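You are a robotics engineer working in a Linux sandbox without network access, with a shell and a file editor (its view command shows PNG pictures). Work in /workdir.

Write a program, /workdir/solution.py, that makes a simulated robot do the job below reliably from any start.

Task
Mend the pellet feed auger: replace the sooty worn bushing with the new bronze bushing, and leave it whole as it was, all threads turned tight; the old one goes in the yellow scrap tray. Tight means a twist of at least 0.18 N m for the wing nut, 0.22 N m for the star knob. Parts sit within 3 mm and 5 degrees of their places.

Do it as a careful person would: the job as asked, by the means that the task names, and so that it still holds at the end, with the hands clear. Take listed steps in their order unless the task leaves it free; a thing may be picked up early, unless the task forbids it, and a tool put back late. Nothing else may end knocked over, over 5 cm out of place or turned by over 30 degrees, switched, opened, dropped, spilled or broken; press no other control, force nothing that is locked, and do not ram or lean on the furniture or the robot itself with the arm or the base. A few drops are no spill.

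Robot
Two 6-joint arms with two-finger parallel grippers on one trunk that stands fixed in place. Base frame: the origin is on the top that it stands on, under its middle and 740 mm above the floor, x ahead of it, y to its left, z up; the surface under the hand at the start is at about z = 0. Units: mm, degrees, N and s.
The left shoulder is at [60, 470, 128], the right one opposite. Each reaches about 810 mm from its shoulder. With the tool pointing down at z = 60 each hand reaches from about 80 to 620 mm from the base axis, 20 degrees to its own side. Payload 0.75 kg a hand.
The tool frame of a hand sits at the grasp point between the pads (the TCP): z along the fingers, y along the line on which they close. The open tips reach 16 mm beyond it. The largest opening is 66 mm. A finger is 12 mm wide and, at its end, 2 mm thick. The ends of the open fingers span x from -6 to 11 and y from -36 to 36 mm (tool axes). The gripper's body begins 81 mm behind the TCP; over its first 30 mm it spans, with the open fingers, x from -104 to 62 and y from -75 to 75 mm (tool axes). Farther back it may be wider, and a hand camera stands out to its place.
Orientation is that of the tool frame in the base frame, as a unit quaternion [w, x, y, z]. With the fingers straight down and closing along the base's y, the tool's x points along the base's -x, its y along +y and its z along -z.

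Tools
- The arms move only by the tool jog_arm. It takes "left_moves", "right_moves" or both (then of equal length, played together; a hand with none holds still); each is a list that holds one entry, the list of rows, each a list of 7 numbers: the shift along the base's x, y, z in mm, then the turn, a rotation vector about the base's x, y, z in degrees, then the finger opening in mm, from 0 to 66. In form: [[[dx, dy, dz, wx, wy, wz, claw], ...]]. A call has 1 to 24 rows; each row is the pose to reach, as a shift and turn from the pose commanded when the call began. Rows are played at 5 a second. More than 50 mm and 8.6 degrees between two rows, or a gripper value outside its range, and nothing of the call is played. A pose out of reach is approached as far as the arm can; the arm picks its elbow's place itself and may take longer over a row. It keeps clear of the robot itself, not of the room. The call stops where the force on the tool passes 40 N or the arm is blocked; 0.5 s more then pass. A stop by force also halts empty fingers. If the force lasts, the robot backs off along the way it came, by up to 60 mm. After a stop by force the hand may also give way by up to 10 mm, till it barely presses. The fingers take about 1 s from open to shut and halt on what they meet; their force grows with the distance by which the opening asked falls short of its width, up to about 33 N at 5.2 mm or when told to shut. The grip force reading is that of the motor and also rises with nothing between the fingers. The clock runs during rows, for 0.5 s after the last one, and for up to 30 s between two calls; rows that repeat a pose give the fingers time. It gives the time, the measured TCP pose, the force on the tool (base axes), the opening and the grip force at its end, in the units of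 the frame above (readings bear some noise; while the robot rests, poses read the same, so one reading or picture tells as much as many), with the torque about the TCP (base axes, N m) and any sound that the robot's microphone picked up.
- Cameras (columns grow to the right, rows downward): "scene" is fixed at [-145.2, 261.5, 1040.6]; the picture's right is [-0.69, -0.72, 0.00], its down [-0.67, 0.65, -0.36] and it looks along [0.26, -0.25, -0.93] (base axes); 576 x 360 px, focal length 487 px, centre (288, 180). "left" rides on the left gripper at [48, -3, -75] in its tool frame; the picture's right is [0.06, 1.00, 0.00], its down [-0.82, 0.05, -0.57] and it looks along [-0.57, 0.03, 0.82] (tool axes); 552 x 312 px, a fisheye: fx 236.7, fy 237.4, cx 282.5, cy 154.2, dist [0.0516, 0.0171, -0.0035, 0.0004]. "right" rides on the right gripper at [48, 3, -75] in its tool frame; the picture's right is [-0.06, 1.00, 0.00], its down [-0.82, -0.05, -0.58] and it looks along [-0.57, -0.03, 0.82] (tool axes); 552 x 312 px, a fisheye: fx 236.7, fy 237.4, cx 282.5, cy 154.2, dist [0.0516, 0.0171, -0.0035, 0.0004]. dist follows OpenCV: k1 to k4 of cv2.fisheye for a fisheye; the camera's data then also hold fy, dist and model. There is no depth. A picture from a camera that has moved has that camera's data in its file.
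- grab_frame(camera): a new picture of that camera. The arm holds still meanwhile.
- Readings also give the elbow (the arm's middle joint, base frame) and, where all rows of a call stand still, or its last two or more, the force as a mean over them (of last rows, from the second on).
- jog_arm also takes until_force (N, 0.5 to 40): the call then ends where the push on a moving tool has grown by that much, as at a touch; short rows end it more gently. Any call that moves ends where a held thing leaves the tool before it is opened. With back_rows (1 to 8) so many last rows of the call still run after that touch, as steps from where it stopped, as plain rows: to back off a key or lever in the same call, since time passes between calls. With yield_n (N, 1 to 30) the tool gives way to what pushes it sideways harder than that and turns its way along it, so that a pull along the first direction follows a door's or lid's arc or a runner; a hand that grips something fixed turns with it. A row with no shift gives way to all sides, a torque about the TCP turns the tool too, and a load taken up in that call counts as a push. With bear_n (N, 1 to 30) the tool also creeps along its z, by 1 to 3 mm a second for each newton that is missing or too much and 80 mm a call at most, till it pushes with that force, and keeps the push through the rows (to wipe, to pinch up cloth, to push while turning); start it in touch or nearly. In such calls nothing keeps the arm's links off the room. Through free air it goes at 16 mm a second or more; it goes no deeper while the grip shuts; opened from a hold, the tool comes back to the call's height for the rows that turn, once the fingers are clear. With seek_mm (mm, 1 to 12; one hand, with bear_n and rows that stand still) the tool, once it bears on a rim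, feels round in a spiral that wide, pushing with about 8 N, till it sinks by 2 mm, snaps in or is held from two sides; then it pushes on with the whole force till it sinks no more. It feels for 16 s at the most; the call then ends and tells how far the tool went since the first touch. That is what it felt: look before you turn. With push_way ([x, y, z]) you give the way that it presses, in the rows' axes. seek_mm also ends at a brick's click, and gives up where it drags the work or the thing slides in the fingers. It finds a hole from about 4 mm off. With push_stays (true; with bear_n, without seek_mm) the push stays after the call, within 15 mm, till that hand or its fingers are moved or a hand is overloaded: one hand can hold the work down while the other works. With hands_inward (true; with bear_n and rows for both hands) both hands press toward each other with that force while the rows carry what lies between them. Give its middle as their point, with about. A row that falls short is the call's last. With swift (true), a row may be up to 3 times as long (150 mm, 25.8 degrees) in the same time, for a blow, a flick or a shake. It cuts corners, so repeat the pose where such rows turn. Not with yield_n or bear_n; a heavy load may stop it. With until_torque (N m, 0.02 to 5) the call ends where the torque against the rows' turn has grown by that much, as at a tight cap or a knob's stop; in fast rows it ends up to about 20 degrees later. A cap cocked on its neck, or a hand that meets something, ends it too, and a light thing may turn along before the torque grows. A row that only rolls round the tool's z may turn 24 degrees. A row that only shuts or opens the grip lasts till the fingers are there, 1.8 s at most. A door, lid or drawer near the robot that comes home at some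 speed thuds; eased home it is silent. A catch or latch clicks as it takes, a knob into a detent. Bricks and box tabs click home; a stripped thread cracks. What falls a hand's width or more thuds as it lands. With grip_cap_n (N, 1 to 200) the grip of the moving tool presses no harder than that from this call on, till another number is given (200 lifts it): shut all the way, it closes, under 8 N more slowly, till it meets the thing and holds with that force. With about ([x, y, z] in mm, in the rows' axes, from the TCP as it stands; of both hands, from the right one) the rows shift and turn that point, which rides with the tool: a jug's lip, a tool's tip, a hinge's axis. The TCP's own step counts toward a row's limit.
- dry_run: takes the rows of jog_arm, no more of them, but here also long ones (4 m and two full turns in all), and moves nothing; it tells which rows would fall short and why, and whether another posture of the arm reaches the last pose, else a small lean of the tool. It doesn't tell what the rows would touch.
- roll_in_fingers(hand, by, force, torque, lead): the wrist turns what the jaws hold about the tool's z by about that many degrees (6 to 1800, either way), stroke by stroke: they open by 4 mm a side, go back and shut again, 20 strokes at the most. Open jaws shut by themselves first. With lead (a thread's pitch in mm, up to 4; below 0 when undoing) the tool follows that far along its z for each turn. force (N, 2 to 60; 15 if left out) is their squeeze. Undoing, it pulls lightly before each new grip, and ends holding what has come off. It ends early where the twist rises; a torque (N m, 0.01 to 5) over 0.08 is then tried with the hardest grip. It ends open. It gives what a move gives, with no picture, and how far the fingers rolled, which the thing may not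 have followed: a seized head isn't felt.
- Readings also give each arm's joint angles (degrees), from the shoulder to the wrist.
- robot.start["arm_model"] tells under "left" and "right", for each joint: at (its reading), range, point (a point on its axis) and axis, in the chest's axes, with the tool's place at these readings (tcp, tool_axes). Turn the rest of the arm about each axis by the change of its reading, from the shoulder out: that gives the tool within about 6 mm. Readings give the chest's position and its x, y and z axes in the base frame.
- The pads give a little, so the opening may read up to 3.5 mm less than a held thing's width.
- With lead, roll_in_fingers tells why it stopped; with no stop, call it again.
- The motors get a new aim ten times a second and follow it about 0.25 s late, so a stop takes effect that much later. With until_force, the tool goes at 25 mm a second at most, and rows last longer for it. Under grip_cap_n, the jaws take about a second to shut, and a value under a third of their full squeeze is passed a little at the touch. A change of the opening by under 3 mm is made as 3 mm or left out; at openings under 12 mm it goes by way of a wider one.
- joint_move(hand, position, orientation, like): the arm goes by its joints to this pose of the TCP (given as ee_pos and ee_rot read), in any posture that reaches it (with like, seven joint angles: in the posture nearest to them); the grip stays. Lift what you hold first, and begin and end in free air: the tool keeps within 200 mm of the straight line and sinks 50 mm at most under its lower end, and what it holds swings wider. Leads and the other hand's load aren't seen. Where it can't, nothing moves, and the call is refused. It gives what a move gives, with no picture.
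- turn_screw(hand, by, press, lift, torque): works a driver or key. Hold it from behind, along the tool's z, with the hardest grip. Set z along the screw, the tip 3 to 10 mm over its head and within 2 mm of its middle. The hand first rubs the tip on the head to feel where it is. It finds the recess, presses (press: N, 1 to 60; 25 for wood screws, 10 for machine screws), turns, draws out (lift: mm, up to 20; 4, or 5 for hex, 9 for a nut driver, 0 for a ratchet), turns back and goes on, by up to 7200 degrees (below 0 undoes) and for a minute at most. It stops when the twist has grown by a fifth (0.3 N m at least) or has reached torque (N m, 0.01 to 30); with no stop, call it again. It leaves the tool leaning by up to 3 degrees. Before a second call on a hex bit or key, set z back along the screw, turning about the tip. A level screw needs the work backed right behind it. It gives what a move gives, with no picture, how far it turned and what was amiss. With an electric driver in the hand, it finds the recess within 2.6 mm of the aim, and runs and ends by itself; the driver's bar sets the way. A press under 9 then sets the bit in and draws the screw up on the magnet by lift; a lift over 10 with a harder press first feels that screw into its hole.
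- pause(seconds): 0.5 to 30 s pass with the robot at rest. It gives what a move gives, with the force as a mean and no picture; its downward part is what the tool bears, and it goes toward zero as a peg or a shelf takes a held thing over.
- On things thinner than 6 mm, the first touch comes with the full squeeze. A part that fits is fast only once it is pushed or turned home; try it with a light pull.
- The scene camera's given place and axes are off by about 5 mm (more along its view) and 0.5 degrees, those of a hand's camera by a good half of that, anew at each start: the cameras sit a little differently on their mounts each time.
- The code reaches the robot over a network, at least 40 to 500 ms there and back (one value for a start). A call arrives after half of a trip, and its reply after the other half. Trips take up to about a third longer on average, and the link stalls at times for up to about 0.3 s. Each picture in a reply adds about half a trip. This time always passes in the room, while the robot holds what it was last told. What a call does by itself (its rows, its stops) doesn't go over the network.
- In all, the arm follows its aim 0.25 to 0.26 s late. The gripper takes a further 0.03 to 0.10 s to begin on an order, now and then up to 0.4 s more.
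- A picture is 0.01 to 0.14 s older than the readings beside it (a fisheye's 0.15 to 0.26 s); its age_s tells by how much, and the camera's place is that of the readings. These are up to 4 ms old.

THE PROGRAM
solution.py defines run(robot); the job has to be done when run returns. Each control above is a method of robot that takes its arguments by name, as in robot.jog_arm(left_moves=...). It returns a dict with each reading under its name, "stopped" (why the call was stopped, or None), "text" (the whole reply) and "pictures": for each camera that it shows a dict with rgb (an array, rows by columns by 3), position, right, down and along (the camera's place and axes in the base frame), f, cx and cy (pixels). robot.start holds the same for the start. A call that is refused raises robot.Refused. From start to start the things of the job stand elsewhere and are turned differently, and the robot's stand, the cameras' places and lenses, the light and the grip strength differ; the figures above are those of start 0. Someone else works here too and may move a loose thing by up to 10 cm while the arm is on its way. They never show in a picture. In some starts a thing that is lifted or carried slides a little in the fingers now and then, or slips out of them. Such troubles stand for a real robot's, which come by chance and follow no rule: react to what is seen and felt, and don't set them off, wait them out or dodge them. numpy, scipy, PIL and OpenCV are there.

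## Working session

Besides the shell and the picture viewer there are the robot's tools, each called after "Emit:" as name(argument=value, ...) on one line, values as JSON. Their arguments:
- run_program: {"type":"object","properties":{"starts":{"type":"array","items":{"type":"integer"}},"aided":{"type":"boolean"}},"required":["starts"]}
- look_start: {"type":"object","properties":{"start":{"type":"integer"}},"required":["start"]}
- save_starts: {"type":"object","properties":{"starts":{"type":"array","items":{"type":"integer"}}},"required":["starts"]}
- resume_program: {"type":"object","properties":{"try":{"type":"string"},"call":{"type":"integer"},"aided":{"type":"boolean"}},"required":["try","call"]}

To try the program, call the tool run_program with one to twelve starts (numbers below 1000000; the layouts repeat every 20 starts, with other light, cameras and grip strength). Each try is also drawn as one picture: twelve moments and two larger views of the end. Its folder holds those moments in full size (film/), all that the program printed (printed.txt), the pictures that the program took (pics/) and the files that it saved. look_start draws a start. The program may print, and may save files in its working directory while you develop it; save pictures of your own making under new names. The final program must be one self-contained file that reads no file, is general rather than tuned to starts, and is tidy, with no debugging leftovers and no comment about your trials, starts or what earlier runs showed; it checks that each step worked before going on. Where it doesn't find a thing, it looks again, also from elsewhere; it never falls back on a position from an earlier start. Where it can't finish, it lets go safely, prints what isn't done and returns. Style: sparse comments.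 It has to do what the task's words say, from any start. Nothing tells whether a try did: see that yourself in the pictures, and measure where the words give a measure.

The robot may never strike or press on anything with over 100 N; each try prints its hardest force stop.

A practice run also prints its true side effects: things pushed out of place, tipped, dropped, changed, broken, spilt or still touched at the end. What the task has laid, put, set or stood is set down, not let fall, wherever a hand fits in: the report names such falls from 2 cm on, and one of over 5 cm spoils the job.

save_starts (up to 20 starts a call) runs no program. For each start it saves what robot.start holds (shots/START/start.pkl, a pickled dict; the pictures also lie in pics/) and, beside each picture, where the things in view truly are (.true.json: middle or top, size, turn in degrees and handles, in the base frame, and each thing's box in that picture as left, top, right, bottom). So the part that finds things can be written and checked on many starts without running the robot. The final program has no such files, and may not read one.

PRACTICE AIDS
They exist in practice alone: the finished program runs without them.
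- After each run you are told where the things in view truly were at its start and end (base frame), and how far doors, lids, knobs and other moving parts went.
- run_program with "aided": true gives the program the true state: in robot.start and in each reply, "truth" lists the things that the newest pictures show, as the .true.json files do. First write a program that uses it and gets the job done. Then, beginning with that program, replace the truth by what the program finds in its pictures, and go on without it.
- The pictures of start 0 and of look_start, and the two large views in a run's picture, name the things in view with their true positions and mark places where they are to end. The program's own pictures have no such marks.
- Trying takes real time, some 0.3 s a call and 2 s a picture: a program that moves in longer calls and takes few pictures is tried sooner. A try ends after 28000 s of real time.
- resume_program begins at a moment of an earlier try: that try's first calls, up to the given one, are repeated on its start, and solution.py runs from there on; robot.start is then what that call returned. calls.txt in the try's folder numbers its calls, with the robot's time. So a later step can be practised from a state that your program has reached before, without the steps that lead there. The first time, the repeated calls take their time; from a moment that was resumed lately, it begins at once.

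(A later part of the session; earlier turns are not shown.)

```bash
cd /workdir; cat src/10_geom.py src/20_vision.py src/30_model.py
```

```text
"""Mends the pellet feed auger: strips it, swaps the bushing and builds it up again."""
import collections
import functools
import itertools

import cv2
import numpy as np
from scipy.spatial import KDTree
from scipy.spatial.transform import Rotation

X, Y, Z = np.eye(3)
DOWN = np.diag([-1.0, 1.0, -1.0])


def rot(w):
    return cv2.Rodrigues(np.radians(np.asarray(w, float)))[0]


def rotvec(R):
    return Rotation.from_matrix(R).as_rotvec(degrees=True)


def pose(R=np.eye(3), p=(0, 0, 0)):
    T = np.eye(4)
    T[:3, :3], T[:3, 3] = R, p
    return T


def inv(T):
    return pose(T[:3, :3].T, -T[:3, :3].T @ T[:3, 3])


def carry(T, P):
    return np.asarray(P, float) @ T[:3, :3].T + T[:3, 3]


def carry_all(poses, P):
    return np.asarray(P, float) @ poses[:, :3, :3].transpose(0, 2, 1) + poses[:, None, :3, 3]


def nudge(T, d):
    """T, or a stack of poses, shifted by d[:3] and turned by d[3:] about its own origin, in its parent's axes."""
    T = np.array(T)
    T[..., :3, :3] = rot(d[3:]) @ T[..., :3, :3]
    T[..., :3, 3] += d[:3]
    return T


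def gap(A, B):
    """The nudge that takes B to A."""
    return np.r_[A[:3, 3] - B[:3, 3], rotvec(A[:3, :3] @ B[:3, :3].T)]


def raised(T, dz):
    return pose(p=Z * dz) @ T


def rolled(T, angle):
    return T @ pose(rot(Z * angle))


def upright(p, yaw=0.0):
    return pose(rot(Z * yaw), p)


def hand_pose(p, yaw, lean=0.0):
    """Fingers down at p; a positive lean takes the wrist away from the camera's side."""
    return pose(rot(Z * yaw) @ rot(Y * lean) @ DOWN, p)


def yaw_of(T):
    return np.degrees(np.arctan2(-T[0, 1], T[1, 1]))


def heading(v):
    return np.degrees(np.arctan2(v[1], v[0]))


def tilt_of(T):
    return np.degrees(np.arccos(np.clip(T[2, 2], -1, 1)))


def wrap(a, period=360.0):
    return (a + period / 2) % period - period / 2


def square(reach, step):
    """A grid of shifts in a plane."""
    return np.mgrid[-reach:reach + 1e-6:step, -reach:reach + 1e-6:step].reshape(2, -1).T


def norm(v):
    return float(np.linalg.norm(v))


class Chain:
    """The joint chain of one arm, as the motors read it."""

    def __init__(self, model, chest):
        self.live = [i for i, a in enumerate(model["axis"]) if norm(a) > 0.5]
        self.at = np.array(model["at"])[self.live]
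        self.points = np.array(model["point"])[self.live] + chest
        axes = np.array(model["axis"])[self.live]
        self.axes = axes / np.linalg.norm(axes, axis=1)[:, None]
        self.limits = np.array(model["range"], float)[self.live]
        self.tool = pose(Rotation.from_matrix(np.array(model["tool_axes"]).T).as_matrix(), np.array(model["tcp"]) + chest)
        tool, axes, points = self.links(np.zeros(6))
        self.sense = np.sign(axes[0, 2])
        self.bones = points[2] - points[1], norm(points[4] - points[2]), norm(tool[:3, 3] - points[4])

    def links(self, q):
        """The tool's pose, and each joint's axis and a point on it."""
        R, p, axes, points = np.eye(3), np.zeros(3), np.zeros((6, 3)), np.zeros((6, 3))
        for i, turn in enumerate(q - self.at):
            axes[i], points[i] = R @ self.axes[i], R @ self.points[i] + p
            R = R @ rot(self.axes[i] * turn)
            p = points[i] - R @ self.points[i]
        return pose(R, p) @ self.tool, axes, points

    def forward(self, q):
        return self.links(q)[0]

    def inverse(self, goals):
        """Joint angles for a stack of poses, with the elbow up; one that is too far gets a stretched elbow."""
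        upper, fore, hand = self.bones
        x, y, z = (goals[:, :3, 3] - hand * goals[:, :3, 2] - self.points[1]).T
        crook, upper = np.arctan2(upper[0], upper[2]), norm(upper)
        bend = np.arccos(np.clip((x * x + y * y + z * z - upper ** 2 - fore ** 2) / (2 * upper * fore), -1, 1))
        swing = np.arctan2(y, x)
        stoop = np.arctan2(np.hypot(x, y), z) - np.arctan2(fore * np.sin(bend), upper + fore * np.cos(bend))
        M = Rotation.from_euler("ZY", np.c_[swing, stoop + bend]).inv().as_matrix() @ goals[:, :3, :3]
        return np.degrees(np.c_[self.sense * swing, stoop - crook, bend + crook, self.sense * np.arctan2(M[:, 1, 2], M[:, 0, 2]),
                                np.arccos(np.clip(M[:, 2, 2], -1, 1)), self.sense * np.arctan2(M[:, 2, 1], -M[:, 2, 0])])

    def solve(self, goal, q):
        """Joint angles near q for the goal, or None."""
        q = np.array(q, float)
        for _ in range(25):
            T, axes, points = self.links(q)
            e = gap(goal, T)
            if np.abs(e).max() < 0.01:
                return q
            J = np.vstack([np.radians(np.cross(axes, T[:3, 3] - points).T), axes.T])
            step = np.linalg.solve(J.T @ J + 1e-4 * np.eye(6), J.T @ e)
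            q += step * min(1.0, 25 / np.abs(step[:5]).max())
        return None


FINGER = np.array([(-34, 9, -72), (-22.4, 5.7, -40), (-2, 0, 16), (7.7, 0, 16), (7.7, 2.1, 16), (14.8, 17.4, -20),
                   (20, 19, -24), (20, 75, -24), (0, 95, -60), (-34, 60, -72)])
FINGER_EDGES = [((5.4, 0.06, 15.95), (-2.0, 0.06, 16.02), np.linspace(0.1, 0.75, 6)),
                ((-2.0, 0.06, 16.02), (-22.45, 5.73, -40), np.linspace(0.08, 0.9, 22)),
                ((15.94, 19.81, -25), (7.72, 2.1, 16), np.linspace(0.25, 0.92, 16))]


class View:
    """One picture with its lens."""

    def __init__(self, picture):
        self.rgb = picture["rgb"]
        self.height, self.width = self.rgb.shape[:2]
        self.f = np.array([picture["f"], picture.get("fy", picture["f"])])
        self.c = np.array([picture["cx"], picture["cy"]]) - 0.5
        self.k = picture.get("dist")
        axes = np.array([picture["right"], picture["down"], picture["along"]]).T
        self.read = pose(Rotation.from_matrix(axes).as_matrix(), picture["position"])
        self.pose = self.read
        self.lab = cv2.GaussianBlur(cv2.cvtColor(self.rgb.astype(np.float32) / 255, cv2.COLOR_RGB2LAB), (0, 0), 0.6)
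        self.masked = np.zeros((self.height, self.width), bool)

    def pixels(self, P, camera=None):
        C = carry(inv(self.pose if camera is None else camera), P)
        if self.k is None:
            return C[..., :2] / np.maximum(C[..., 2:], 1e-3) * self.f + self.c
        r = np.hypot(C[..., 0], C[..., 1]) + 1e-9
        t = np.arctan2(r, C[..., 2])
        return C[..., :2] * (t * self.stretch(t) / r)[..., None] * self.f + self.c

    def stretch(self, t):
        t2, k = t * t, self.k
        return 1 + t2 * (k[0] + t2 * (k[1] + t2 * (k[2] + t2 * k[3])))

    def rays(self, uv):
        """Unit rays in the camera's own axes."""
        m = (np.asarray(uv, float) - self.c) / self.f
        r = np.hypot(m[..., 0], m[..., 1]) + 1e-9
        t = np.arctan(r)
        if self.k is not None:
            for _ in range(8):
                t = r / self.stretch(t)
        return np.concatenate([m * (np.sin(t) / r)[..., None], np.cos(t)[..., None]], -1)

    def on_level(self, uv, z):
        d = self.rays(uv) @ self.pose[:3, :3].T
        return self.pose[:3, 3] + d * ((z - self.pose[2, 3]) / np.minimum(d[..., 2:], -1e-3))

    def sample(self, uv, image=None):
        uv = np.atleast_2d(uv).astype(np.float32)
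        flat = uv.reshape(-1, uv.shape[-2], 2)
        out = cv2.remap(self.lab if image is None else image, flat[..., 0], flat[..., 1], cv2.INTER_CUBIC,
                        borderMode=cv2.BORDER_REPLICATE)
        return out.reshape(uv.shape[:-1] + out.shape[2:])

    def clear(self, uv):
        i = np.round(uv).astype(int)
        ok = (i[..., 0] >= 0) & (i[..., 0] < self.width) & (i[..., 1] >= 0) & (i[..., 1] < self.height)
        ok[ok] = ~self.masked[i[ok][:, 1], i[ok][:, 0]]
        return ok

    def mask_fingers(self, mount, opening):
        t = np.linspace(0, 1, 8, endpoint=False)[:, None, None]
        outline = (FINGER + t * (np.roll(FINGER, -1, 0) - FINGER)).transpose(1, 0, 2).reshape(-1, 3) + Y * opening / 2
        mask = np.zeros((self.height, self.width), np.uint8)
        for side in (-1, 1):
            cv2.fillPoly(mask, [np.round(self.pixels(outline * (1, side, 1), mount)).astype(np.int32)], 1)
        rows, cols = np.mgrid[:self.height, :self.width]
        mask[np.hypot(cols - self.c[0], rows - self.c[1]) > 1.13 * self.f[0]] = 1
        mask[[0, -1]] = 1
        self.masked = cv2.dilate(mask, np.ones((5, 5), np.uint8)) > 0

    def project_edges(self, P, along, camera):
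        uv = self.pixels(P, camera)
        t = self.pixels(P + 0.2 * along, camera) - uv
        length = np.linalg.norm(t, axis=1) + 1e-9
        return uv, np.c_[t[:, 1], -t[:, 0]] / length[:, None], length * 5

    def edges_near(self, uv, normal, reach, rising=False):
        """Offsets and strengths of the three strongest edges along each normal."""
        t = np.arange(-reach - 1, reach + 1.1, 0.5)
        line = uv[:, None] + t[None, :, None] * normal[:, None]
        side = np.c_[-normal[:, 1], normal[:, 0]][:, None]
        profile = sum(self.sample(line + k * side) for k in (-1, 0, 1)) / 3
        slope = profile[:, 2:] - profile[:, :-2]
        g = np.maximum(slope[..., 0], 0) if rising else np.linalg.norm(slope, axis=2)
        a, b, c = g[:, :-2], g[:, 1:-1], g[:, 2:]
        peak = np.where((b > a) & (b >= c), b, 0)
        offset = t[2:-2] + 0.25 * (a - c) / np.minimum(a - 2 * b + c, -1e-6)
        best = np.argsort(-peak, 1)[:, :3]
        return np.take_along_axis(offset, best, 1), np.take_along_axis(peak, best, 1)

    def contrasts(self):
        """For each of 12 directions, how much of an edge lies across it at each pixel."""
        gx, gy = (cv2.Sobel(self.lab, cv2.CV_32F, i, 1 - i) / 8 for i in (1, 0))
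        maps = []
        for a in np.arange(12) * np.pi / 12:
            c, s = np.cos(a), np.sin(a)
            g = np.clip(np.linalg.norm(gx * c + gy * s, axis=2) - np.linalg.norm(gy * c - gx * s, axis=2), 0, None)
            g = np.where(self.masked, 0.1, g / (g + 2)).astype(np.float32)
            maps.append(cv2.GaussianBlur(g, (0, 0), 1.5))
        return np.array(maps)

    def contrast(self, P, along, camera, shifts):
        """The mean contrast that these edges meet when moved by each of the shifts, in pixels."""
        uv, normal, _ = self.project_edges(P, along, camera)
        bins = np.round(np.arctan2(normal[:, 1], normal[:, 0]) / np.pi * 12).astype(int) % 12
        x, y = (np.clip(np.round(uv[:, i] + shifts[:, i, None]).astype(int), 0, size - 1) for i, size in enumerate((self.width, self.height)))
        return self.contrasts[bins, y, x].mean(1)

    def best_turn(self, P, along, camera, reach):
        """The turn of the camera, by up to reach pixels, that lays these edges on the most contrast."""
        shifts, middle = square(reach, 1), np.median(self.pixels(P, camera), 0)
        best = shifts[self.contrast(P, along, camera, shifts).argmax()]
        return pose(rot(np.degrees(np.cross(self.rays(middle + best), self.rays(middle)))))


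class Solid:
    """An upright prism: a round one, or one over a polygon. Plain solids hide edges but offer none."""

    def __init__(self, z0, z1, centre=(0, 0), radius=None, outline=None, plain=False, bore=0.0, rims=(0, 1), uprights=True):
        self.z, self.centre, self.radius, self.bore = (z0, z1), np.array(centre, float), radius, bore
        self.outline = None if outline is None else np.array(outline, float) + self.centre
        self.plain, self.rims, self.uprights = plain, rims, uprights

    def edges(self, eye, step):
        points, along = [], []

        def line(a, b):
            a, b = np.array(a, float), np.array(b, float)
            n = max(1, round(norm(b - a) / step))
            points.append(a + (np.arange(n)[:, None] + 0.5) / n * (b - a))
            along.append(np.tile((b - a) / norm(b - a), (n, 1)))

        def circle(radius, z):
            a = np.linspace(0, 2 * np.pi, max(12, int(2 * np.pi * radius / step)), endpoint=False)
            points.append(np.c_[self.centre + radius * np.c_[np.cos(a), np.sin(a)], 0 * a + z])
            along.append(np.c_[-np.sin(a), np.cos(a), 0 * a])

        for z in (self.z[i] for i in self.rims):
            if self.outline is None:
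                circle(self.radius, z)
            else:
                for a, b in zip(self.outline, np.roll(self.outline, -1, 0)):
                    line((*a, z), (*b, z))
        if self.bore:
            circle(self.bore, self.z[int(eye[2] > self.z[0])])
        corners = self.outline
        if corners is None:
            d = eye[:2] - self.centre
            a = np.arctan2(d[1], d[0]) + np.array([-1, 1]) * np.arccos(min(1, self.radius / (norm(d) + 1e-6)))
            corners = self.centre + self.radius * np.c_[np.cos(a), np.sin(a)]
        elif self.radius:
            facing = np.linalg.det(np.stack([np.roll(corners, -1, 0) - corners, eye[:2] - corners], 1)) > 0
            corners = corners[facing != np.roll(facing, 1)]
        for c in corners if self.uprights else ():
            line((*c, self.z[0]), (*c, self.z[1]))
        return np.vstack(points), np.vstack(along)

    def points(self, step=6.0):
        """Points all over its walls and its top."""
        if self.outline is None:
            a = np.linspace(0, 2 * np.pi, max(8, int(2 * np.pi * self.radius / step)), endpoint=False)
            rim = self.centre + self.radius * np.c_[np.cos(a), np.sin(a)]
        else:
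            rim = np.vstack([np.linspace(a, b, 1 + int(norm(b - a) / step), endpoint=False)
                             for a, b in zip(self.outline, np.roll(self.outline, -1, 0))])
        top = np.mgrid[rim[:, 0].min():rim[:, 0].max():step * 1.5, rim[:, 1].min():rim[:, 1].max():step * 1.5].reshape(2, -1).T
        if self.outline is None:
            top = top[np.linalg.norm(top - self.centre, axis=1) < self.radius]
        levels = np.linspace(*self.z, 2 + int((self.z[1] - self.z[0]) / step / 2))
        return np.vstack([np.c_[xy, np.full(len(xy), z)] for xy, z in [(top, self.z[1]), *((rim, z) for z in levels)]])

    def hides(self, P, eye, skin=0.3):
        D = eye - P
        D = np.where(np.abs(D) < 1e-6, 1e-6, D)
        a, b = (self.z[0] + skin - P[:, 2]) / D[:, 2], (self.z[1] - skin - P[:, 2]) / D[:, 2]
        near, far = np.maximum(np.minimum(a, b), 0), np.minimum(np.maximum(a, b), 1)
        if self.radius is None:
            a = (self.outline.min(0) + skin - P[:, :2]) / D[:, :2]
            b = (self.outline.max(0) - skin - P[:, :2]) / D[:, :2]
            return np.minimum(far, np.maximum(a, b).min(1)) > np.maximum(near, np.minimum(a, b).max(1))
        o = P[:, :2] - self.centre
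        A, B = (D[:, :2] ** 2).sum(1), (o * D[:, :2]).sum(1)
        root = np.sqrt(np.maximum(B * B - A * ((o * o).sum(1) - (self.radius - skin) ** 2), 0))
        return np.minimum(far, (root - B) / A) > np.maximum(near, (-root - B) / A)


class Wire:
    """An edge that hides nothing."""

    plain = False

    def __init__(self, points):
        self.points = np.array(points, float)

    def edges(self, eye, step):
        along = np.gradient(self.points, axis=0)
        return self.points, along / np.linalg.norm(along, axis=1)[:, None]

    def hides(self, P, eye, skin):
        return np.zeros(len(P), bool)


class Fin:
    """A thin plate in the x-z plane. Its outline is convex and open at its root."""

    plain = False

    def __init__(self, corners, half):
        self.outline = np.vstack([np.linspace(a, b, round(norm(b - a) / 1.6), endpoint=False) for a, b in zip(corners, corners[1:])])
        self.points, self.half = np.insert(self.outline, 1, 0, 1), half

    def edges(self, eye, step):
        P, along = self.points, np.gradient(self.points, axis=0)
        along /= np.linalg.norm(along, axis=1)[:, None]
        across = np.cross(along, Y)
        facing = ((eye - P) * across).sum(1) * ((P - P.mean(0)) * across).sum(1) > 0
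        seen = np.r_[facing | (eye[1] > self.half), facing | (eye[1] < -self.half)]
        return np.vstack([P + Y * self.half, P - Y * self.half])[seen], np.vstack([along, along])[seen]

    def hides(self, P, eye, skin):
        share = P[:, 1] / (P[:, 1] - eye[1] + 1e-9)
        offsets, sides = (P + (eye - P) * share[:, None])[:, None, ::2] - self.outline, np.roll(self.outline, -1, 0) - self.outline
        left = sides[:, 0] * offsets[..., 1] > sides[:, 1] * offsets[..., 0]
        return (share > 0) & (left.all(1) | ~left.any(1)) & ~np.isclose(np.abs(P[:, 1]), self.half)


def ring(radius, z0, z1, centre=(0, 0), **options):
    """A round solid of which only the top rim shows."""
    return Solid(z0, z1, centre, radius, rims=(1,), uprights=False, **options)


def block(x0, x1, y0, y1, z0, z1, **options):
    return Solid(z0, z1, outline=[(x0, y0), (x1, y0), (x1, y1), (x0, y1)], **options)


def lobed(count, radius, depth, points):
    a = np.linspace(0, 2 * np.pi, count * points, endpoint=False)
    return (radius - depth * (1 - np.cos(count * a)) / 2)[:, None] * np.c_[np.cos(a), np.sin(a)]


def rounded(x, y, radius):
    a = np.radians([0, 45, 90])
    corner = np.c_[x - radius + radius * np.cos(a), y - radius + radius * np.sin(a)]
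    return np.vstack([corner, corner[::-1] * (-1, 1), -corner, corner[::-1] * (1, -1)])


def seen_edges(view, solids, camera, others=(), step=2.0):
    """Edge points of the solids that this camera sees; others are (solids, their pose in the same frame)."""
    eye = camera[:3, 3]
    P, along = (np.vstack(a) for a in zip(*(s.edges(eye, step) for s in solids if not s.plain)))
    uv, normal, length = view.project_edges(P, along, camera)
    ok = view.clear(uv) & (length > 0.2)
    for shape, T in [(solids, np.eye(4)), *others]:
        local, local_eye = carry(inv(T), P), carry(inv(T), eye)
        for s in shape:
            ok &= ~s.hides(local, local_eye, 0.3 if shape is solids else -0.5)
    return P[ok], along[ok]


def fit_edges(view, edges, camera_at, prior, reaches, noise=1.2, rising=False, start=0.0):
    """Fits the parameters d of camera_at(d) so that edges(camera) meet the picture's.

    Gives d, its covariance, the share of edge points that were met, and their number."""
    d, weight = np.zeros(len(prior)) + start, np.linalg.inv(prior)
    spread, share, count = prior, 0.0, 0
    for reach in reaches:
        camera = camera_at(d)
        P, along = edges(camera)
        if len(P) < 8:
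            return d, prior, 0.0, 0
        uv, normal, _ = view.project_edges(P, along, camera)
        offset, strength = view.edges_near(uv, normal, reach, rising)
        w = np.clip((strength - 1) / 5, 0, 1) / (1 + (offset / max(reach / 3, 0.6)) ** 2) ** 2
        e, w = offset[np.arange(len(P)), w.argmax(1)], w.max(1)
        J = np.array([((view.pixels(P, camera_at(d + 0.01 * unit)) - uv) * normal).sum(1) * 100 for unit in np.eye(len(d))]).T
        spread = np.linalg.inv(J.T @ (J * w[:, None]) / noise ** 2 + weight)
        d = d + spread @ (J.T @ (w * e) / noise ** 2 - weight @ d)
        share, count = float(np.mean((np.abs(e) < 0.9) & (w > 0.08))), len(P)
    return d, spread, share, count


def fit_part(view, shape, guess, spread, reaches, others=(), camera=None, step=1.5):
    """The pose near the guess at which the shape's edges meet the picture's, and the share that do."""
    camera = view.pose if camera is None else camera
    around = [(solids, inv(guess) @ T) for solids, T in others]
    d, _, share, _ = fit_edges(view, lambda eye: seen_edges(view, shape, eye, around, step),
                               lambda d: inv(nudge(guess, d)) @ camera, spread, reaches, 0.8)
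    return nudge(guess, d), share


def likeness(view, shape, T, others):
    """How well the view bears out the shape at T, judged by its edges of the direction that shows least."""
    camera = inv(T) @ view.pose
    P, along = seen_edges(view, shape, camera, [(solids, inv(T) @ place) for solids, place in others], 1.5)
    if len(P) < 8:
        return 0.0
    uv, normal, length = view.project_edges(P, along, camera)
    at = uv + np.multiply.outer((-0.6, 0, 0.6), normal)
    across, lengthwise = (np.linalg.norm(view.sample(at + way) - view.sample(at - way), axis=2) for way in (normal, normal[:, ::-1] * (-1, 1)))
    edge = np.maximum(across - 1.5 * lengthwise, 0).max(0)
    weights = np.cos(np.arctan2(normal[:, 1:], normal[:, :1]) - np.arange(6) * np.pi / 6) ** 4 * np.minimum(length / 2, 1)[:, None]
    return float((edge / (edge + 3) @ weights / (weights.sum(0) + 2)).min())


def slide_into_place(views, shape, guess, shifts):
    """The guess, slid by that one of the level shifts with which the shape's edges meet the most contrast, and that contrast."""
    shifts, score = np.c_[shifts, np.zeros(len(shifts))], np.zeros(len(shifts))
    for view in views:
        camera = inv(guess) @ view.pose
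        P, along = seen_edges(view, shape, camera)
        if len(P) >= 8:
            middle = carry(guess, P.mean(0))
            score += view.contrast(P, along, camera, view.pixels(middle + shifts) - view.pixels(middle))
    return pose(p=shifts[score.argmax()]) @ guess, score.max()


def cloud(solids):
    return np.vstack([s.points() for s in solids])


class Kind:
    """How a part looks and is held: pinch is the pads' height over its foot, period the turn between like grips.

    For a part that has tipped over, fallen gives the pinch and width, sides the edges, rests the tilts and spins."""

    def __init__(self, edges, bulk, pinch, width, period, pitch=0.0, travel=0.0, fallen=None, sides=None, rests=()):
        self.edges, self.bulk, self.points = edges, bulk, cloud(bulk)
        self.low, self.high = self.points.min(0), self.points.max(0)
        self.pinch, self.width, self.period, self.pitch, self.travel = pinch, width, period, pitch, travel
        self.fallen, self.sides, self.rests = fallen or (pinch, width), sides or edges, [(0, 0), *rests]

    def shape(self, tilt):
        return self.sides if tilt > 30 else self.edges

    def grip(self, T):
        """The pinch, the width and the opening to come with, for the part at T."""
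        pinch, width = self.fallen if tilt_of(T) > 30 else (self.pinch, self.width)
        return pinch, width, min(66.0, width + 20)

    def laid(self, tilt, spin=0.0):
        """Its pose on the table when tilted so far, with its pinch over the origin."""
        T = pose(rot(Y * tilt) @ rot(Z * spin))
        body = cloud([s for s in self.bulk if s.radius] or self.bulk)
        return nudge(T, np.r_[-self.grip(T)[0] * T[0, 2], 0, -carry(T, body)[:, 2].min(), 0, 0, 0])

    def middle(self, T):
        return carry(T, Z * self.high[2] / 2)

    def floor(self, T):
        return carry(T, self.points)[:, 2].min()

    def holds(self, T, step, lean, along, cant, skew):
        """Poses of a hand, in the frame of the part at T, that leans so far ahead, cants sideways and is skew to it."""
        pinch, tilt, turns = self.grip(T)[0], tilt_of(T), np.arange(0, 360, step)
        if tilt < 30:
            lift = (abs(lean) / 15 if self.pitch else max(-lean, 0) / 11) + abs(cant) / 3
            point = pose(rot(X * cant), (along, 0, pinch + lift))
            hands = [T @ point @ hand_pose((0, 0, 0), turn + skew, lean) for turn in turns]
        else:
            point, lowest = carry(T, Z * pinch), max(self.floor(T), 0) + 5 + abs(lean) / 12
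            point[2] = point[2] if point[2] > lowest + 3 else lowest
            yaws = yaw_of(T) + turns if tilt > 150 else heading(T[:3, 2]) + np.array([0, 180])
            hands = [hand_pose(point, yaw, lean) for yaw in yaws]
        return inv(T) @ np.array(hands) @ pose(p=-Z * PADS)

    def rough_holds(self, T):
        """For each heading: an opening, poses of a hand that gets the part at T between its fingers at all, and their costs."""
        points, long = carry(T, self.points), self.high[0] > 33
        for turn in range(0, 360, 15):
            yaw = heading(T[:3, 0] if long or tilt_of(T) % 170 < 10 else T[:3, 2]) + turn
            width, hands, costs = np.ptp(points @ rot(Z * yaw)[:, 1]), [], []
            opening = min(66.0, round(width) + 18)
            for lean, cant, along in itertools.product(range(-48, 49, 12), range(-24, 25, 8), (0, 28, -28, 55, -55) if long else (0,)):
                hand = hand_pose(self.middle(T) + along * T[:3, 0], yaw, lean) @ pose(rot(X * cant)) @ pose(p=-Z * PADS)
                hand = raised(hand, max(points[:, 2].min(), 0) + 1.5 - carry(hand, fingertips(opening))[:, 2].min())
                if carry(hand, Z * 16)[2] + width / 2 * abs(hand[2, 1]) < points[:, 2].max() - 3:
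                    hands.append(hand)
                    costs.append(abs(lean) / 20 + abs(cant) / 8 + abs(along) / 20 + width / 25 + 1.5 * (turn % 90 > 0))
            if hands and (width < 60 or long and width < 80):
                yield opening, np.array(hands), np.array(costs)


def fingertips(opening):
    return [(x, y * opening / 2, 16) for x in (-2, 7.7) for y in (-1, 1)]


PADS = 12.0  # how far beyond the TCP the pads pinch
# The auger's frame: origin on the table under the shaft, x along the plate. Its chute may be on either side.
STUD = 55.0
STUD_THREAD, STUD_TOP, SHOULDER, SHAFT_THREAD, SHAFT_TOP = 116.0, 128.0, 136.0, 150.0, 164.0
HOUSING = [block(-85.4, 85.4, -60.3, 60.3, 0, 4), Solid(4, 80, radius=30.5, rims=()), block(-70, 70, -36, 36, 80, 94),
           block(-23.1, 23.1, -74.5, 74.5, 20, 61.3, plain=True), ring(10.4, 93, 94),
           *(ring(4.7, 4, 9.5, (70.2 * i, 45.2 * j)) for i in (-1, 1) for j in (-1, 1)),
           *(ring(6.85, 94, 106, (STUD * i, 0)) for i in (-1, 1)),
           *(Solid(106, STUD_TOP, (STUD * i, 0), 3, plain=True) for i in (-1, 1)),
           Solid(94, SHOULDER, radius=6, plain=True), Solid(SHOULDER, SHAFT_TOP, radius=4, plain=True)]
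HOUSING_POINTS = cloud(HOUSING)
SEATED_PLATE = block(-70, 70, -20, 20, 106, 116)
TRAY = [ring(None, 0, 25, outline=rounded(64.5, 49.5, 8))]
TRAY_POINTS = cloud([block(-65, 65, -50, -45, 0, 25), block(-65, 65, 45, 50, 0, 25),
                     block(-65, -60, -50, 50, 0, 25), block(60, 65, -50, 50, 0, 25)])
TRAY_FLOOR = 4.0
# The robot's post and its two bases, the wall at the table's right end and the clutter in its far left corner.
FIXTURES = np.vstack([cloud([Solid(0, 30, radius=45), Solid(0, 150, radius=25)]),
                      *(Solid(0, z, (60, y), r).points(10) for y in (-470, 470) for z, r in ((30, 100), (170, 50))),
                      list(itertools.product(range(0, 640, 20), [-605], range(15, 500, 30))),
                      list(itertools.product(range(440, 640, 20), (595, 640, 690), range(15, 200, 30)))])
# How each is spotted from afar: a colour, the level and half sizes of its patch, and the shape.
AUGER_MARK = "red", 113, (70, 20), HOUSING + [SEATED_PLATE]
TRAY_MARK = "yellow", 15, (65, 50), TRAY

ARC = np.radians(np.linspace(20, 170, 12))
WING = np.array([(7, 3.3), (14, 6.5), (17, 12.5), (16.5, 17.5), (14, 19.7), (9.5, 19.7), (7.3, 17.5), (6.7, 11)])
BUSHING = Kind([Solid(12, 24, radius=17, bore=6.4), Solid(0, 12, radius=10, bore=6.4, rims=(0,))],
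               [Solid(12, 24, radius=17), Solid(0, 12, radius=10)], 19, 32, 15,
               fallen=(18, 32), rests=((60, 0), (90, 0), (180, 0)))
PLATE = Kind([block(-70, 70, -20, 20, 0, 10), ring(6.8, 0, 10), *(ring(3.45, 0, 10, (STUD * i, 0)) for i in (-1, 1))],
             [block(-70, 70, -20, 20, 0, 10)], 6.5, 39.5, 180)
NUT = Kind([ring(7.04, 0, 11, bore=3.1),
            *(Wire(np.c_[i * (12 + 5.1 * np.cos(ARC)), 0 * ARC + 1.76 * j, 13.6 + 6.2 * np.sin(ARC)]) for i in (-1, 1) for j in (-1, 1))],
           [Solid(0, 11, radius=7), block(-17, 17, -2, 2, 4, 20)], 7.5, 12.5, 180, pitch=1.0, travel=6.3,
           fallen=(13.6, 32), rests=((90, 72), (90, 90), (90, 108), (117, 90)),
           sides=[Solid(0, 11, radius=7, bore=3.1), *(Fin(WING * (i, 1), 1.76) for i in (-1, 1))])
GEAR = Kind([ring(24, 0, 14, outline=lobed(24, 28, 3.6, 2), bore=4.3)], [Solid(0, 14, radius=28)], 7.5, 53.2, 15,
            fallen=(7, 53.2), sides=[Solid(0, 14, radius=24, outline=lobed(24, 28, 3.6, 2), bore=4.3)], rests=((90, 0),))
KNOB = Kind([ring(14, 15, 28.5, outline=lobed(6, 16.85, 3.05, 10)), Solid(0, 15, radius=8, plain=True)],
            [Solid(16, 28.5, radius=16.5), Solid(0, 16, radius=8.5)], 20.5, 30, 60, pitch=1.25, travel=8.0,
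            fallen=(21.7, 31), rests=((68, 30), (90, 30), (180, 0)),
            sides=[Solid(16.2, 28.5, radius=15, outline=lobed(6, 16.5, 3.6, 10)), Solid(0, 16.2, radius=8.6, bore=4, rims=(0,))])


class Part:
    """One part. Its pose is in the auger's frame while it is on its pin, else in the base frame, or None if not known.

    Its gates are the heights at which it may catch on its way down the pin, each with the play that it has there."""

    def __init__(self, name, kind, seat, gates, colour=None, pinned=True):
        self.name, self.kind, self.seat, self.gates, self.colour = name, kind, upright(seat), gates, colour
        self.top = gates[0][0]
        self.pinned, self.pose, self.last_seen = pinned, self.seat if pinned else None, None
        self.lifted_at, self.threaded, self.aloft = 0.0, False, False

    def height(self):
        """How far above its seat it is on its pin."""
        return self.pose[2, 3] - self.seat[2, 3]

    def put_on(self, height, yaw):
        self.pinned, self.pose = True, upright(self.seat[:3, 3] + Z * np.clip(height, 0, self.kind.travel), yaw)

    def tilt(self):
        """How it lies, or lay before it was lifted."""
        return self.lifted_at if self.pose is None else tilt_of(self.pose)

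    def lose(self, T, slipped=False):
        self.pinned, self.threaded, self.pose, self.last_seen = False, False, None, T[:3, 3]
        self.aloft = slipped or T[2, 3] > 60
```

```bash
cd /workdir; cat src/65_bench.py
```

```text
class Bench:
    """What is known of the things on the table, and the moving about and looking that keeps it true."""

    HOVER = 35.0
    ON_TABLE = 2, 2, 1.5, 0.01, 0.01, 6  # how far a fit may move a loose part

    def __init__(self, robot):
        self.robot, self.cal, self.table = robot, Calibration(), Table()
        self.arms = [Arm(robot, name, self.cal) for name in ("left", "right")]
        shaft = (SHAFT_TOP, 3.0), (SHAFT_THREAD, 2.4)
        self.old = Part("worn bushing", BUSHING, (0, 0, 82), shaft)
        self.new = Part("new bushing", BUSHING, (0, 0, 82), (*shaft, (SHOULDER, 0.5), (94, 0.5)), "bronze", pinned=False)
        self.plate = Part("retainer plate", PLATE, (0, 0, 106), (*shaft, (SHOULDER, 0.8), (STUD_TOP, 0.9), (STUD_THREAD, 1.0)), "red")
        self.nuts = [Part(f"{which} wing nut", NUT, (STUD * i, 0, STUD_THREAD), [(STUD_TOP, 0.7)])
                     for which, i in (("first", 1), ("second", -1))]
        self.gear = Part("drive gear", GEAR, (0, 0, SHOULDER), [(SHAFT_TOP, 0.9), (SHAFT_THREAD, 0.4)])
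        self.knob = Part("star knob", KNOB, (0, 0, SHAFT_THREAD), [(SHAFT_TOP, 0.7)])
        self.parts = [self.old, self.new, self.plate, *self.nuts, self.gear, self.knob]
        self.tray, self.scene_shift = None, np.zeros(3)

    @property
    def arm(self):
        """The arm that works on the auger."""
        return self.arms[0]

    def where(self, part):
        return self.cal.auger() @ part.pose if part.pinned else part.pose

    def holder(self, part):
        return next((arm for arm in self.arms if arm.load is part), None)

    def lying(self, without=None):
        """The parts that are in no hand and whose place is known."""
        return [p for p in self.parts if p is not without and p.pose is not None]

    def things(self, without=None):
        """Points on the auger, the tray and the parts."""
        points = [carry(self.cal.auger(), HOUSING_POINTS), *(carry(self.where(p), p.kind.points) for p in self.lying(without))]
        return np.vstack(points + ([] if self.tray is None else [carry(self.tray, TRAY_POINTS)]))

    def planner(self, arm, without=None):
        return Planner(arm, np.vstack([self.things(without), self.table.obstacles]))

    def hiders(self, arm, without=None):
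        """What may hide edges, as (solids, pose)."""
        solids = [(p.kind.bulk, self.where(p)) for p in self.lying(without)]
        return solids + ([(arm.load.kind.bulk, arm.tool @ arm.grasp)] if arm.load else [])

    def check_load(self, arm):
        if arm.has_lost():
            part, arm.load = arm.load, None
            part.lose(arm.tool @ arm.grasp, slipped=True)
            raise Trouble(f"the {part.name} slipped out of the fingers")

    def go(self, arm, goal, claw=66.0):
        """Takes the hand through free air to a true pose, or to joint angles; a hand that holds something stays shut."""
        claw = None if arm.load else claw
        q = goal if np.ndim(goal) == 1 else arm.reach(goal, spare=0.4)
        for _ in range(0 if q is None else 2):
            if arm.adrift:
                arm.resync()
            for leg in self.planner(arm).route(q, max(arm.opening, claw or 0)):
                reply = arm.travel(leg, claw)
                self.check_load(arm)
                if reply["stopped"]:
                    break
            if np.abs(arm.q - q).max() < 2.5:
                return
            arm.adrift = True
        arm.shunned.append(goal if q is None else arm.tool_at(q))
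        raise Trouble("the arm finds no way to a pose")

    def home(self, arm):
        if np.abs(arm.q - Arm.HOME).max() > 3:
            self.go(arm, Arm.HOME)

    def use(self, arm):
        """Clears the other arm away, and calibrates this one before its first work."""
        self.home(self.arms[arm is self.arm])
        if not arm.calibrated and not self.calibrate(arm):
            raise Trouble(f"the {arm.name} hand cannot make out the auger")

    def glance(self, arm, target, distance, floor, turn=0.0, slant=15.0):
        """Takes the hand, no lower than floor, to where its camera looks down on the target; tells whether it can."""
        hands, costs = [], []
        for lean in (20, 5, 35, -10, -25, -40):
            for aside in (0, 25, -25, 55, -55, 90, -90):
                hand = hand_pose((0, 0, 0), heading(target - arm.shoulder) + arm.side * (turn + aside), lean)
                hand[:3, 3] = target - carry(hand, arm.lens[:3, 3] + rot(-Y * 18) @ Z * distance)
                hands.append(raised(hand, max(0, floor - hand[2, 3])))
                costs.append(abs(lean - slant) / 25 + abs(aside) / 60)
        found = self.planner(arm).cheapest(np.array(hands), costs, (66.0, 0, False))
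        if found:
            self.go(arm, hands[found[0][1]])
        return bool(found)

    def see_auger(self, arm, wide=False):
        view, to_auger = arm.look(), inv(self.cal.auger())
        plated = self.plate.pinned and self.plate.pose[2, 3] < self.plate.seat[2, 3] + 3
        shape = HOUSING + [SEATED_PLATE] * int(plated)
        others = [(solids, to_auger @ T) for solids, T in self.hiders(arm, self.plate if plated else None)]
        if wide and arm.opening > 60:
            arm.fit_fingers(view)
        view.fits = arm.fit_auger(view, shape, others, wide)
        if wide and plated and not view.fits:
            for _, T in self.table.spot(view, *AUGER_MARK)[:1]:
                T = rolled(T, 180 * (T[:3, 0] @ self.cal.auger()[:3, 0] < 0))
                view.fits = arm.fit_auger(view, shape, others, wide, inv(T) @ view.pose)
        return view

    def calibrate(self, arm):
        """Looks at the auger from several sides; tells whether it is there."""
        good = 0
        for n, turn in enumerate((60, 0, -60, 120, 20, -100, 80)):
            if self.glance(arm, self.cal.auger()[:3, 3] + Z * 100, *((215, 225) if good else (250, 255)), turn):
                good += self.see_auger(arm, wide=True).fits
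            if good >= 4 or (n >= 2 and not good):
                break
        arm.calibrated = good >= 2
        return arm.calibrated

    def scene(self):
        for arm in self.arms:
            self.home(arm)
        view = View(self.robot.grab_frame(camera="scene")["pictures"]["scene"])
        view.pose = pose(p=self.scene_shift) @ view.read
        return view

    def overview(self, arm):
        """Pictures of the table from high above."""
        self.home(self.arms[arm is self.arm])
        return [self.see_auger(arm) if arm.calibrated else arm.look()
                for x, y in ((230, -140), (180, 60), (330, 60), (180, 300), (330, 420))
                if self.glance(arm, np.array([x, y * arm.side, 0.0]), 420, 305)]

    def sweeps(self, near, views=None):
        """Ever wider looks for something, each a list of views."""
        if views:
            yield views
        arm = next((arm for arm in self.arms if arm.load), self.arm)
        if near is not None:
            self.use(arm)
            for turn in (0, 80):
                yield [arm.look()] if self.glance(arm, near * (1, 1, 0), 330, 200, turn) else []
        yield [self.scene(), *self.overview(arm)]
        self.use(self.arms[arm is self.arm])
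        yield self.overview(self.arms[arm is self.arm])

    def find_auger(self, views):
        """Tries the likeliest places of the auger until a hand's camera bears one out."""
        found = [(score, T, view) for view in views for score, T in self.table.spot(view, *AUGER_MARK)]
        for _, T, view in sorted(found, key=lambda place: -place[0])[:2]:
            self.cal.suppose(T)
            self.table.assume_full(T[:3, 3])
            self.arms.sort(key=lambda arm: norm(arm.shoulder - T[:3, 3]))
            self.home(self.arms[1])
            if self.calibrate(self.arm):
                self.scene_shift += (self.cal.auger()[:3, 3] - T[:3, 3]) * (view.k is None)
                return True
        self.table = Table()
        return False

    def find_tray(self, views=None):
        for views in self.sweeps(None if views else self.tray[:3, 3], views):
            found = [(score + 0.1 * (view.k is not None), T) for view in views
                     for score, T in self.table.spot(view, *TRAY_MARK) if score > 0.25]
            if found:
                self.tray = max(found, key=lambda place: place[0])[1]
                return
        raise Trouble("the yellow tray is not to be found")

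    def see_tray(self, arm):
        """Corrects the tray's place from just above it, or seeks it if it has gone."""
        view = arm.look()
        T, share = fit_part(view, TRAY, slide_into_place([view], TRAY, self.tray, square(16, 1))[0], np.diag(np.square([6, 6, 2, 0.3, 0.3, 4])),
                            (9, 7, 5, 4, 3, 2, 2), self.hiders(arm), step=3)
        if share < 0.55:
            self.find_tray()
            raise Trouble("the tray is not where it was")
        self.tray = upright(T[:3, 3] * (1, 1, 0), yaw_of(T))

    def survey(self):
        scene = self.scene()
        if not (self.arm.calibrated or self.find_auger([scene]) or any(self.find_auger(self.overview(arm)) for arm in list(self.arms))):
            raise Trouble("the auger is not to be found")
        scene.pose = pose(p=self.scene_shift) @ scene.read
        views = [scene, *self.overview(self.arm)]
        self.find_tray(views)
        self.table.chart(views, self.cal.auger()[:3, 3], self.things())
        self.search(self.new, views)
        self.table.chart(views, self.cal.auger()[:3, 3], self.things())

    def match(self, view, shape, guesses, spread, camera=None, others=()):
        """Fits the edges from each guess; gives the best pose and its share of edges met."""
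        fits = [fit_part(view, shape, guess, np.diag(np.square(spread)), (7, 5, 4, 3, 2, 2), others, camera) for guess in guesses]
        return max(fits, key=lambda fit: fit[1])

    def see_part(self, arm, part, guesses=None):
        """Corrects the part's pose from a close look; tells whether it is there."""
        view, shape = self.see_auger(arm) if part.pinned else arm.look(), part.kind.shape(part.tilt())
        turns = {NUT: range(-75, 91, 15), KNOB: range(-24, 25, 12), GEAR: (-5, 0, 5)}.get(part.kind, (0,))
        guesses = [rolled(T, turn) for T in guesses or [self.where(part)] for turn in (turns if part.tilt() < 30 else (0,))]
        if not part.pinned:
            guesses += [slide_into_place([view], shape, T, square(13, 1))[0] for T in guesses]
        T, share = self.match(view, shape, guesses, [0.7, 0.7, 2, 0.3, 0.3, 6] if part.pinned else self.ON_TABLE,
                              others=[(HOUSING, self.cal.auger()), *self.hiders(arm, part)])
        if share < 0.55:
            return False
        local = inv(self.cal.auger()) @ T
        part.pose = upright((*part.seat[:2, 3], local[2, 3]), yaw_of(local)) if part.pinned else T
        return True

    def see_load(self, arm, view=None):
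        """Finds how the part sits in the fingers, also where it has slid or swung in them."""
        view, part = view or arm.look(), arm.load
        self.check_load(arm)
        shape, spread = part.kind.shape(part.tilt()), [1.5, 0.3, 1.5, 0.7, 0.8, 5 if part.kind is NUT else 2]
        guesses, pads = [rolled(arm.grasp, turn) for turn in ((0, -12, 12, -24, 24) if shape is NUT.edges else (0,))], pose(p=Z * PADS)
        T, share = self.match(view, shape, guesses, spread, arm.mount())
        for tips, gain in (((0,), 0.08), ((-8, 8, -16, 16), 0.2)):
            if share < 0.7:
                shifted = [pads @ pose(rot(Y * tip), (x, 0, z)) @ inv(pads) @ guess
                           for guess in guesses for x in (-4, 0, 4) for z in (0, 4) for tip in tips]
                other = self.match(view, shape, shifted, spread, arm.mount())
                T, share = other if other[1] > share + gain else (T, share)
        if share > 0.55:
            arm.grasp = T
        return view

    def blobs(self, part, views, obstacles):
        """Where, within the hands' reach, the views show something that may be the part; the likeliest first."""
        def likelihood(score, p):
            near = self.cal.auger()[:3, 3] if part.last_seen is None else part.last_seen
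            return score * (0.3 + self.table.bareness(p)) / (1 + (norm((p - near)[:2]) / 200) ** 2)

        points, high = np.vstack([self.things(part), obstacles]), part.kind.high
        found = self.table.blobs(views, points, part.colour, high[:2] if part.kind is PLATE else high[[0, 0]])
        found.sort(key=lambda blob: -likelihood(blob[0], blob[1][:3, 3]))
        vacant = self.vacant(part)
        return [T for _, T in found if T[0, 3] > 10 and vacant(T[:3, 3]) and min(norm(T[:3, 3] - arm.shoulder) for arm in self.arms) < 640]

    def vacant(self, part, level=0.0):
        """A function that tells whether the other things leave a place on this level to the part."""
        points = np.vstack([self.things(part), FIXTURES])
        tree = KDTree(points[np.abs(points[:, 2] - level - 25) < 20, :2])
        return lambda p: tree.query(p[..., :2])[0] > 6.5

    def recognise(self, part, views, T, leaning=False):
        """The pose around T at which the views show the part best, and how well they do; it may also lean on something."""
        kind, shifts, others = part.kind, square(36, 1.5), [(HOUSING, self.cal.auger()), *self.hiders(self.arm, part)]
        shifts, best = shifts[self.vacant(part, T[2, 3])(T[:2, 3] + shifts)], (None, 0.0)
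        rests = kind.rests + [(tilt, spin) for tilt in (33, 55) for spin in range(0, kind.period, 45) if leaning]

        def fitted(view, guess, spread, reaches):
            return fit_part(view, kind.sides, guess, np.diag(np.square(spread)), reaches, others)[0]

        for tilt, alike in itertools.groupby(rests if len(shifts) else (), key=lambda rest: rest[0]):
            yaws = range(0, 360, 15) if tilt % 180 else range(0, kind.period, 5 if kind is GEAR else 15)
            found = [slide_into_place(views, kind.sides, rolled(T, yaw) @ kind.laid(*rest), shifts) for rest in alike for yaw in yaws]
            for guess, _ in sorted(found, key=lambda place: -place[1])[:3]:
                for spread, doubt in [(self.ON_TABLE, 0.05 * ((tilt, 0) not in kind.rests and tilt < 60)), ((1, 1, 1, 5, 5, 5), 0.05)][:1 + leaning]:
                    for view in views * 2:
                        guess = fitted(view, guess, spread, (5, 3, 2))
                    score = np.mean([likeness(view, kind.sides, fitted(view, guess, [0.3] * 3 + [1] * 3, (2, 2)), others) for view in views])
                    best = max(best, (guess, score - doubt), key=lambda fit: fit[1])
        return best

    def inspect(self, part, blob):
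        """Looks closely at something on the table, from above and aslant; tells whether the looks show the part."""
        def look(T, *way):
            return [arm.look()] if any(self.glance(arm, T[:3, 3] + Z * 10, distance, 80, *way) for distance in (150, 210)) else []

        for arm in sorted(self.arms, key=lambda arm: norm(blob[:3, 3] - arm.shoulder) > 560):
            if arm.load or norm(blob[:3, 3] - arm.shoulder) > 760:
                continue
            self.use(arm)
            views = look(blob)
            if views:
                T, score = self.recognise(part, views, blob)
                if score > 0.3:
                    blob = upright(part.kind.middle(T) * (1, 1, 0))
                    T, score = self.recognise(part, views + look(blob, 70, -10), blob, leaning=True)
                part.pose = T if score > self.ALIKE else None
                return score > self.ALIKE
        return False

    def on_pin(self, part):
        """Looks whether a part that has slipped has come to rest on its pin."""
        seat = self.cal.auger() @ part.seat
        if not self.glance(self.arm, seat[:3, 3] + Z * 20, 160, SHAFT_TOP + 55, 45):
            return False
        part.pinned, part.pose = True, part.seat
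        heights = (part.kind.travel,) if part.kind.pitch else (0, *(gate - seat[2, 3] for gate, _ in part.gates[1:]))
        if not self.see_part(self.arm, part, [raised(seat, height) for height in heights]):
            part.pinned, part.pose = False, None
        elif part.kind.pitch and part.height() > part.kind.travel - 3.5:
            part.put_on(part.kind.travel, yaw_of(part.pose))
        return part.pinned

    def on_auger(self, part):
        """Poses, with their shares, at which a part that has slipped may lie or lean on top of the auger."""
        arm, kind = self.arm, part.kind
        rests = kind.rests + [(tilt, spin) for tilt in (33, 55) for spin in range(0, kind.period, 45)]
        for x in sorted((-50, 0, 50), key=lambda x: abs(x - part.seat[0, 3])):
            tile = self.cal.auger() @ upright((x, 0, STUD_THREAD if self.plate.pinned else 94))
            views = [self.see_auger(arm) for turn in (-50, 30, 110) if self.glance(arm, tile[:3, 3], 170, SHAFT_TOP + 55, turn)]
            others, fits = [(HOUSING, self.cal.auger()), *self.hiders(arm, part)], []
            for T in self.likenesses(part, views, tile, rests, square(30, 1.5))[:8 * (len(views) > 1)]:
                shape = kind.shape(tilt_of(T))
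                for view in views * 2:
                    T, _ = fit_part(view, shape, T, np.diag([1.0] * 3 + [25.0] * 3), (3, 2, 2), others)
                shares = [fit_part(view, shape, T, np.diag([0.1] * 3 + [1.0] * 3), (2, 2), others)[1] for view in views]
                fits.append((T, np.mean(shares)))
            yield max(fits, key=lambda fit: fit[1], default=(None, 0))

    def on_table(self, part, views):
        tried = []
        for views in filter(None, self.sweeps(part.last_seen, views)):
            # Close to an obstacle the part may have been charted as a piece of it.
            for obstacles, count in ((self.table.obstacles, 3), (FIXTURES, 2 * (len(views) > 1))):
                fresh = [T for T in self.blobs(part, views, obstacles) if sum(norm(T[:3, 3] - p) < 25 for p in tried) < 1 + (count > 2)]
                for blob in fresh[:count]:
                    tried.append(blob[:3, 3])
                    if self.inspect(part, blob):
                        return True
        return False

    def search(self, part, views=None):
        """Finds a part whose place is not known."""
        if part.pose is not None or self.holder(part):
            return
        likeliest = None, 0.33
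        if part.aloft:
            self.use(self.arm)
            if self.on_pin(part):
                return
            for fit in self.on_auger(part):
                likeliest = max(likeliest, fit, key=lambda fit: fit[1])
                if likeliest[1] > 0.62:
                    break
        if likeliest[1] > 0.62 or not self.on_table(part, views):
            part.pose = likeliest[0]
        if part.pose is None:
            raise Trouble(f"the {part.name} is not to be found")
```

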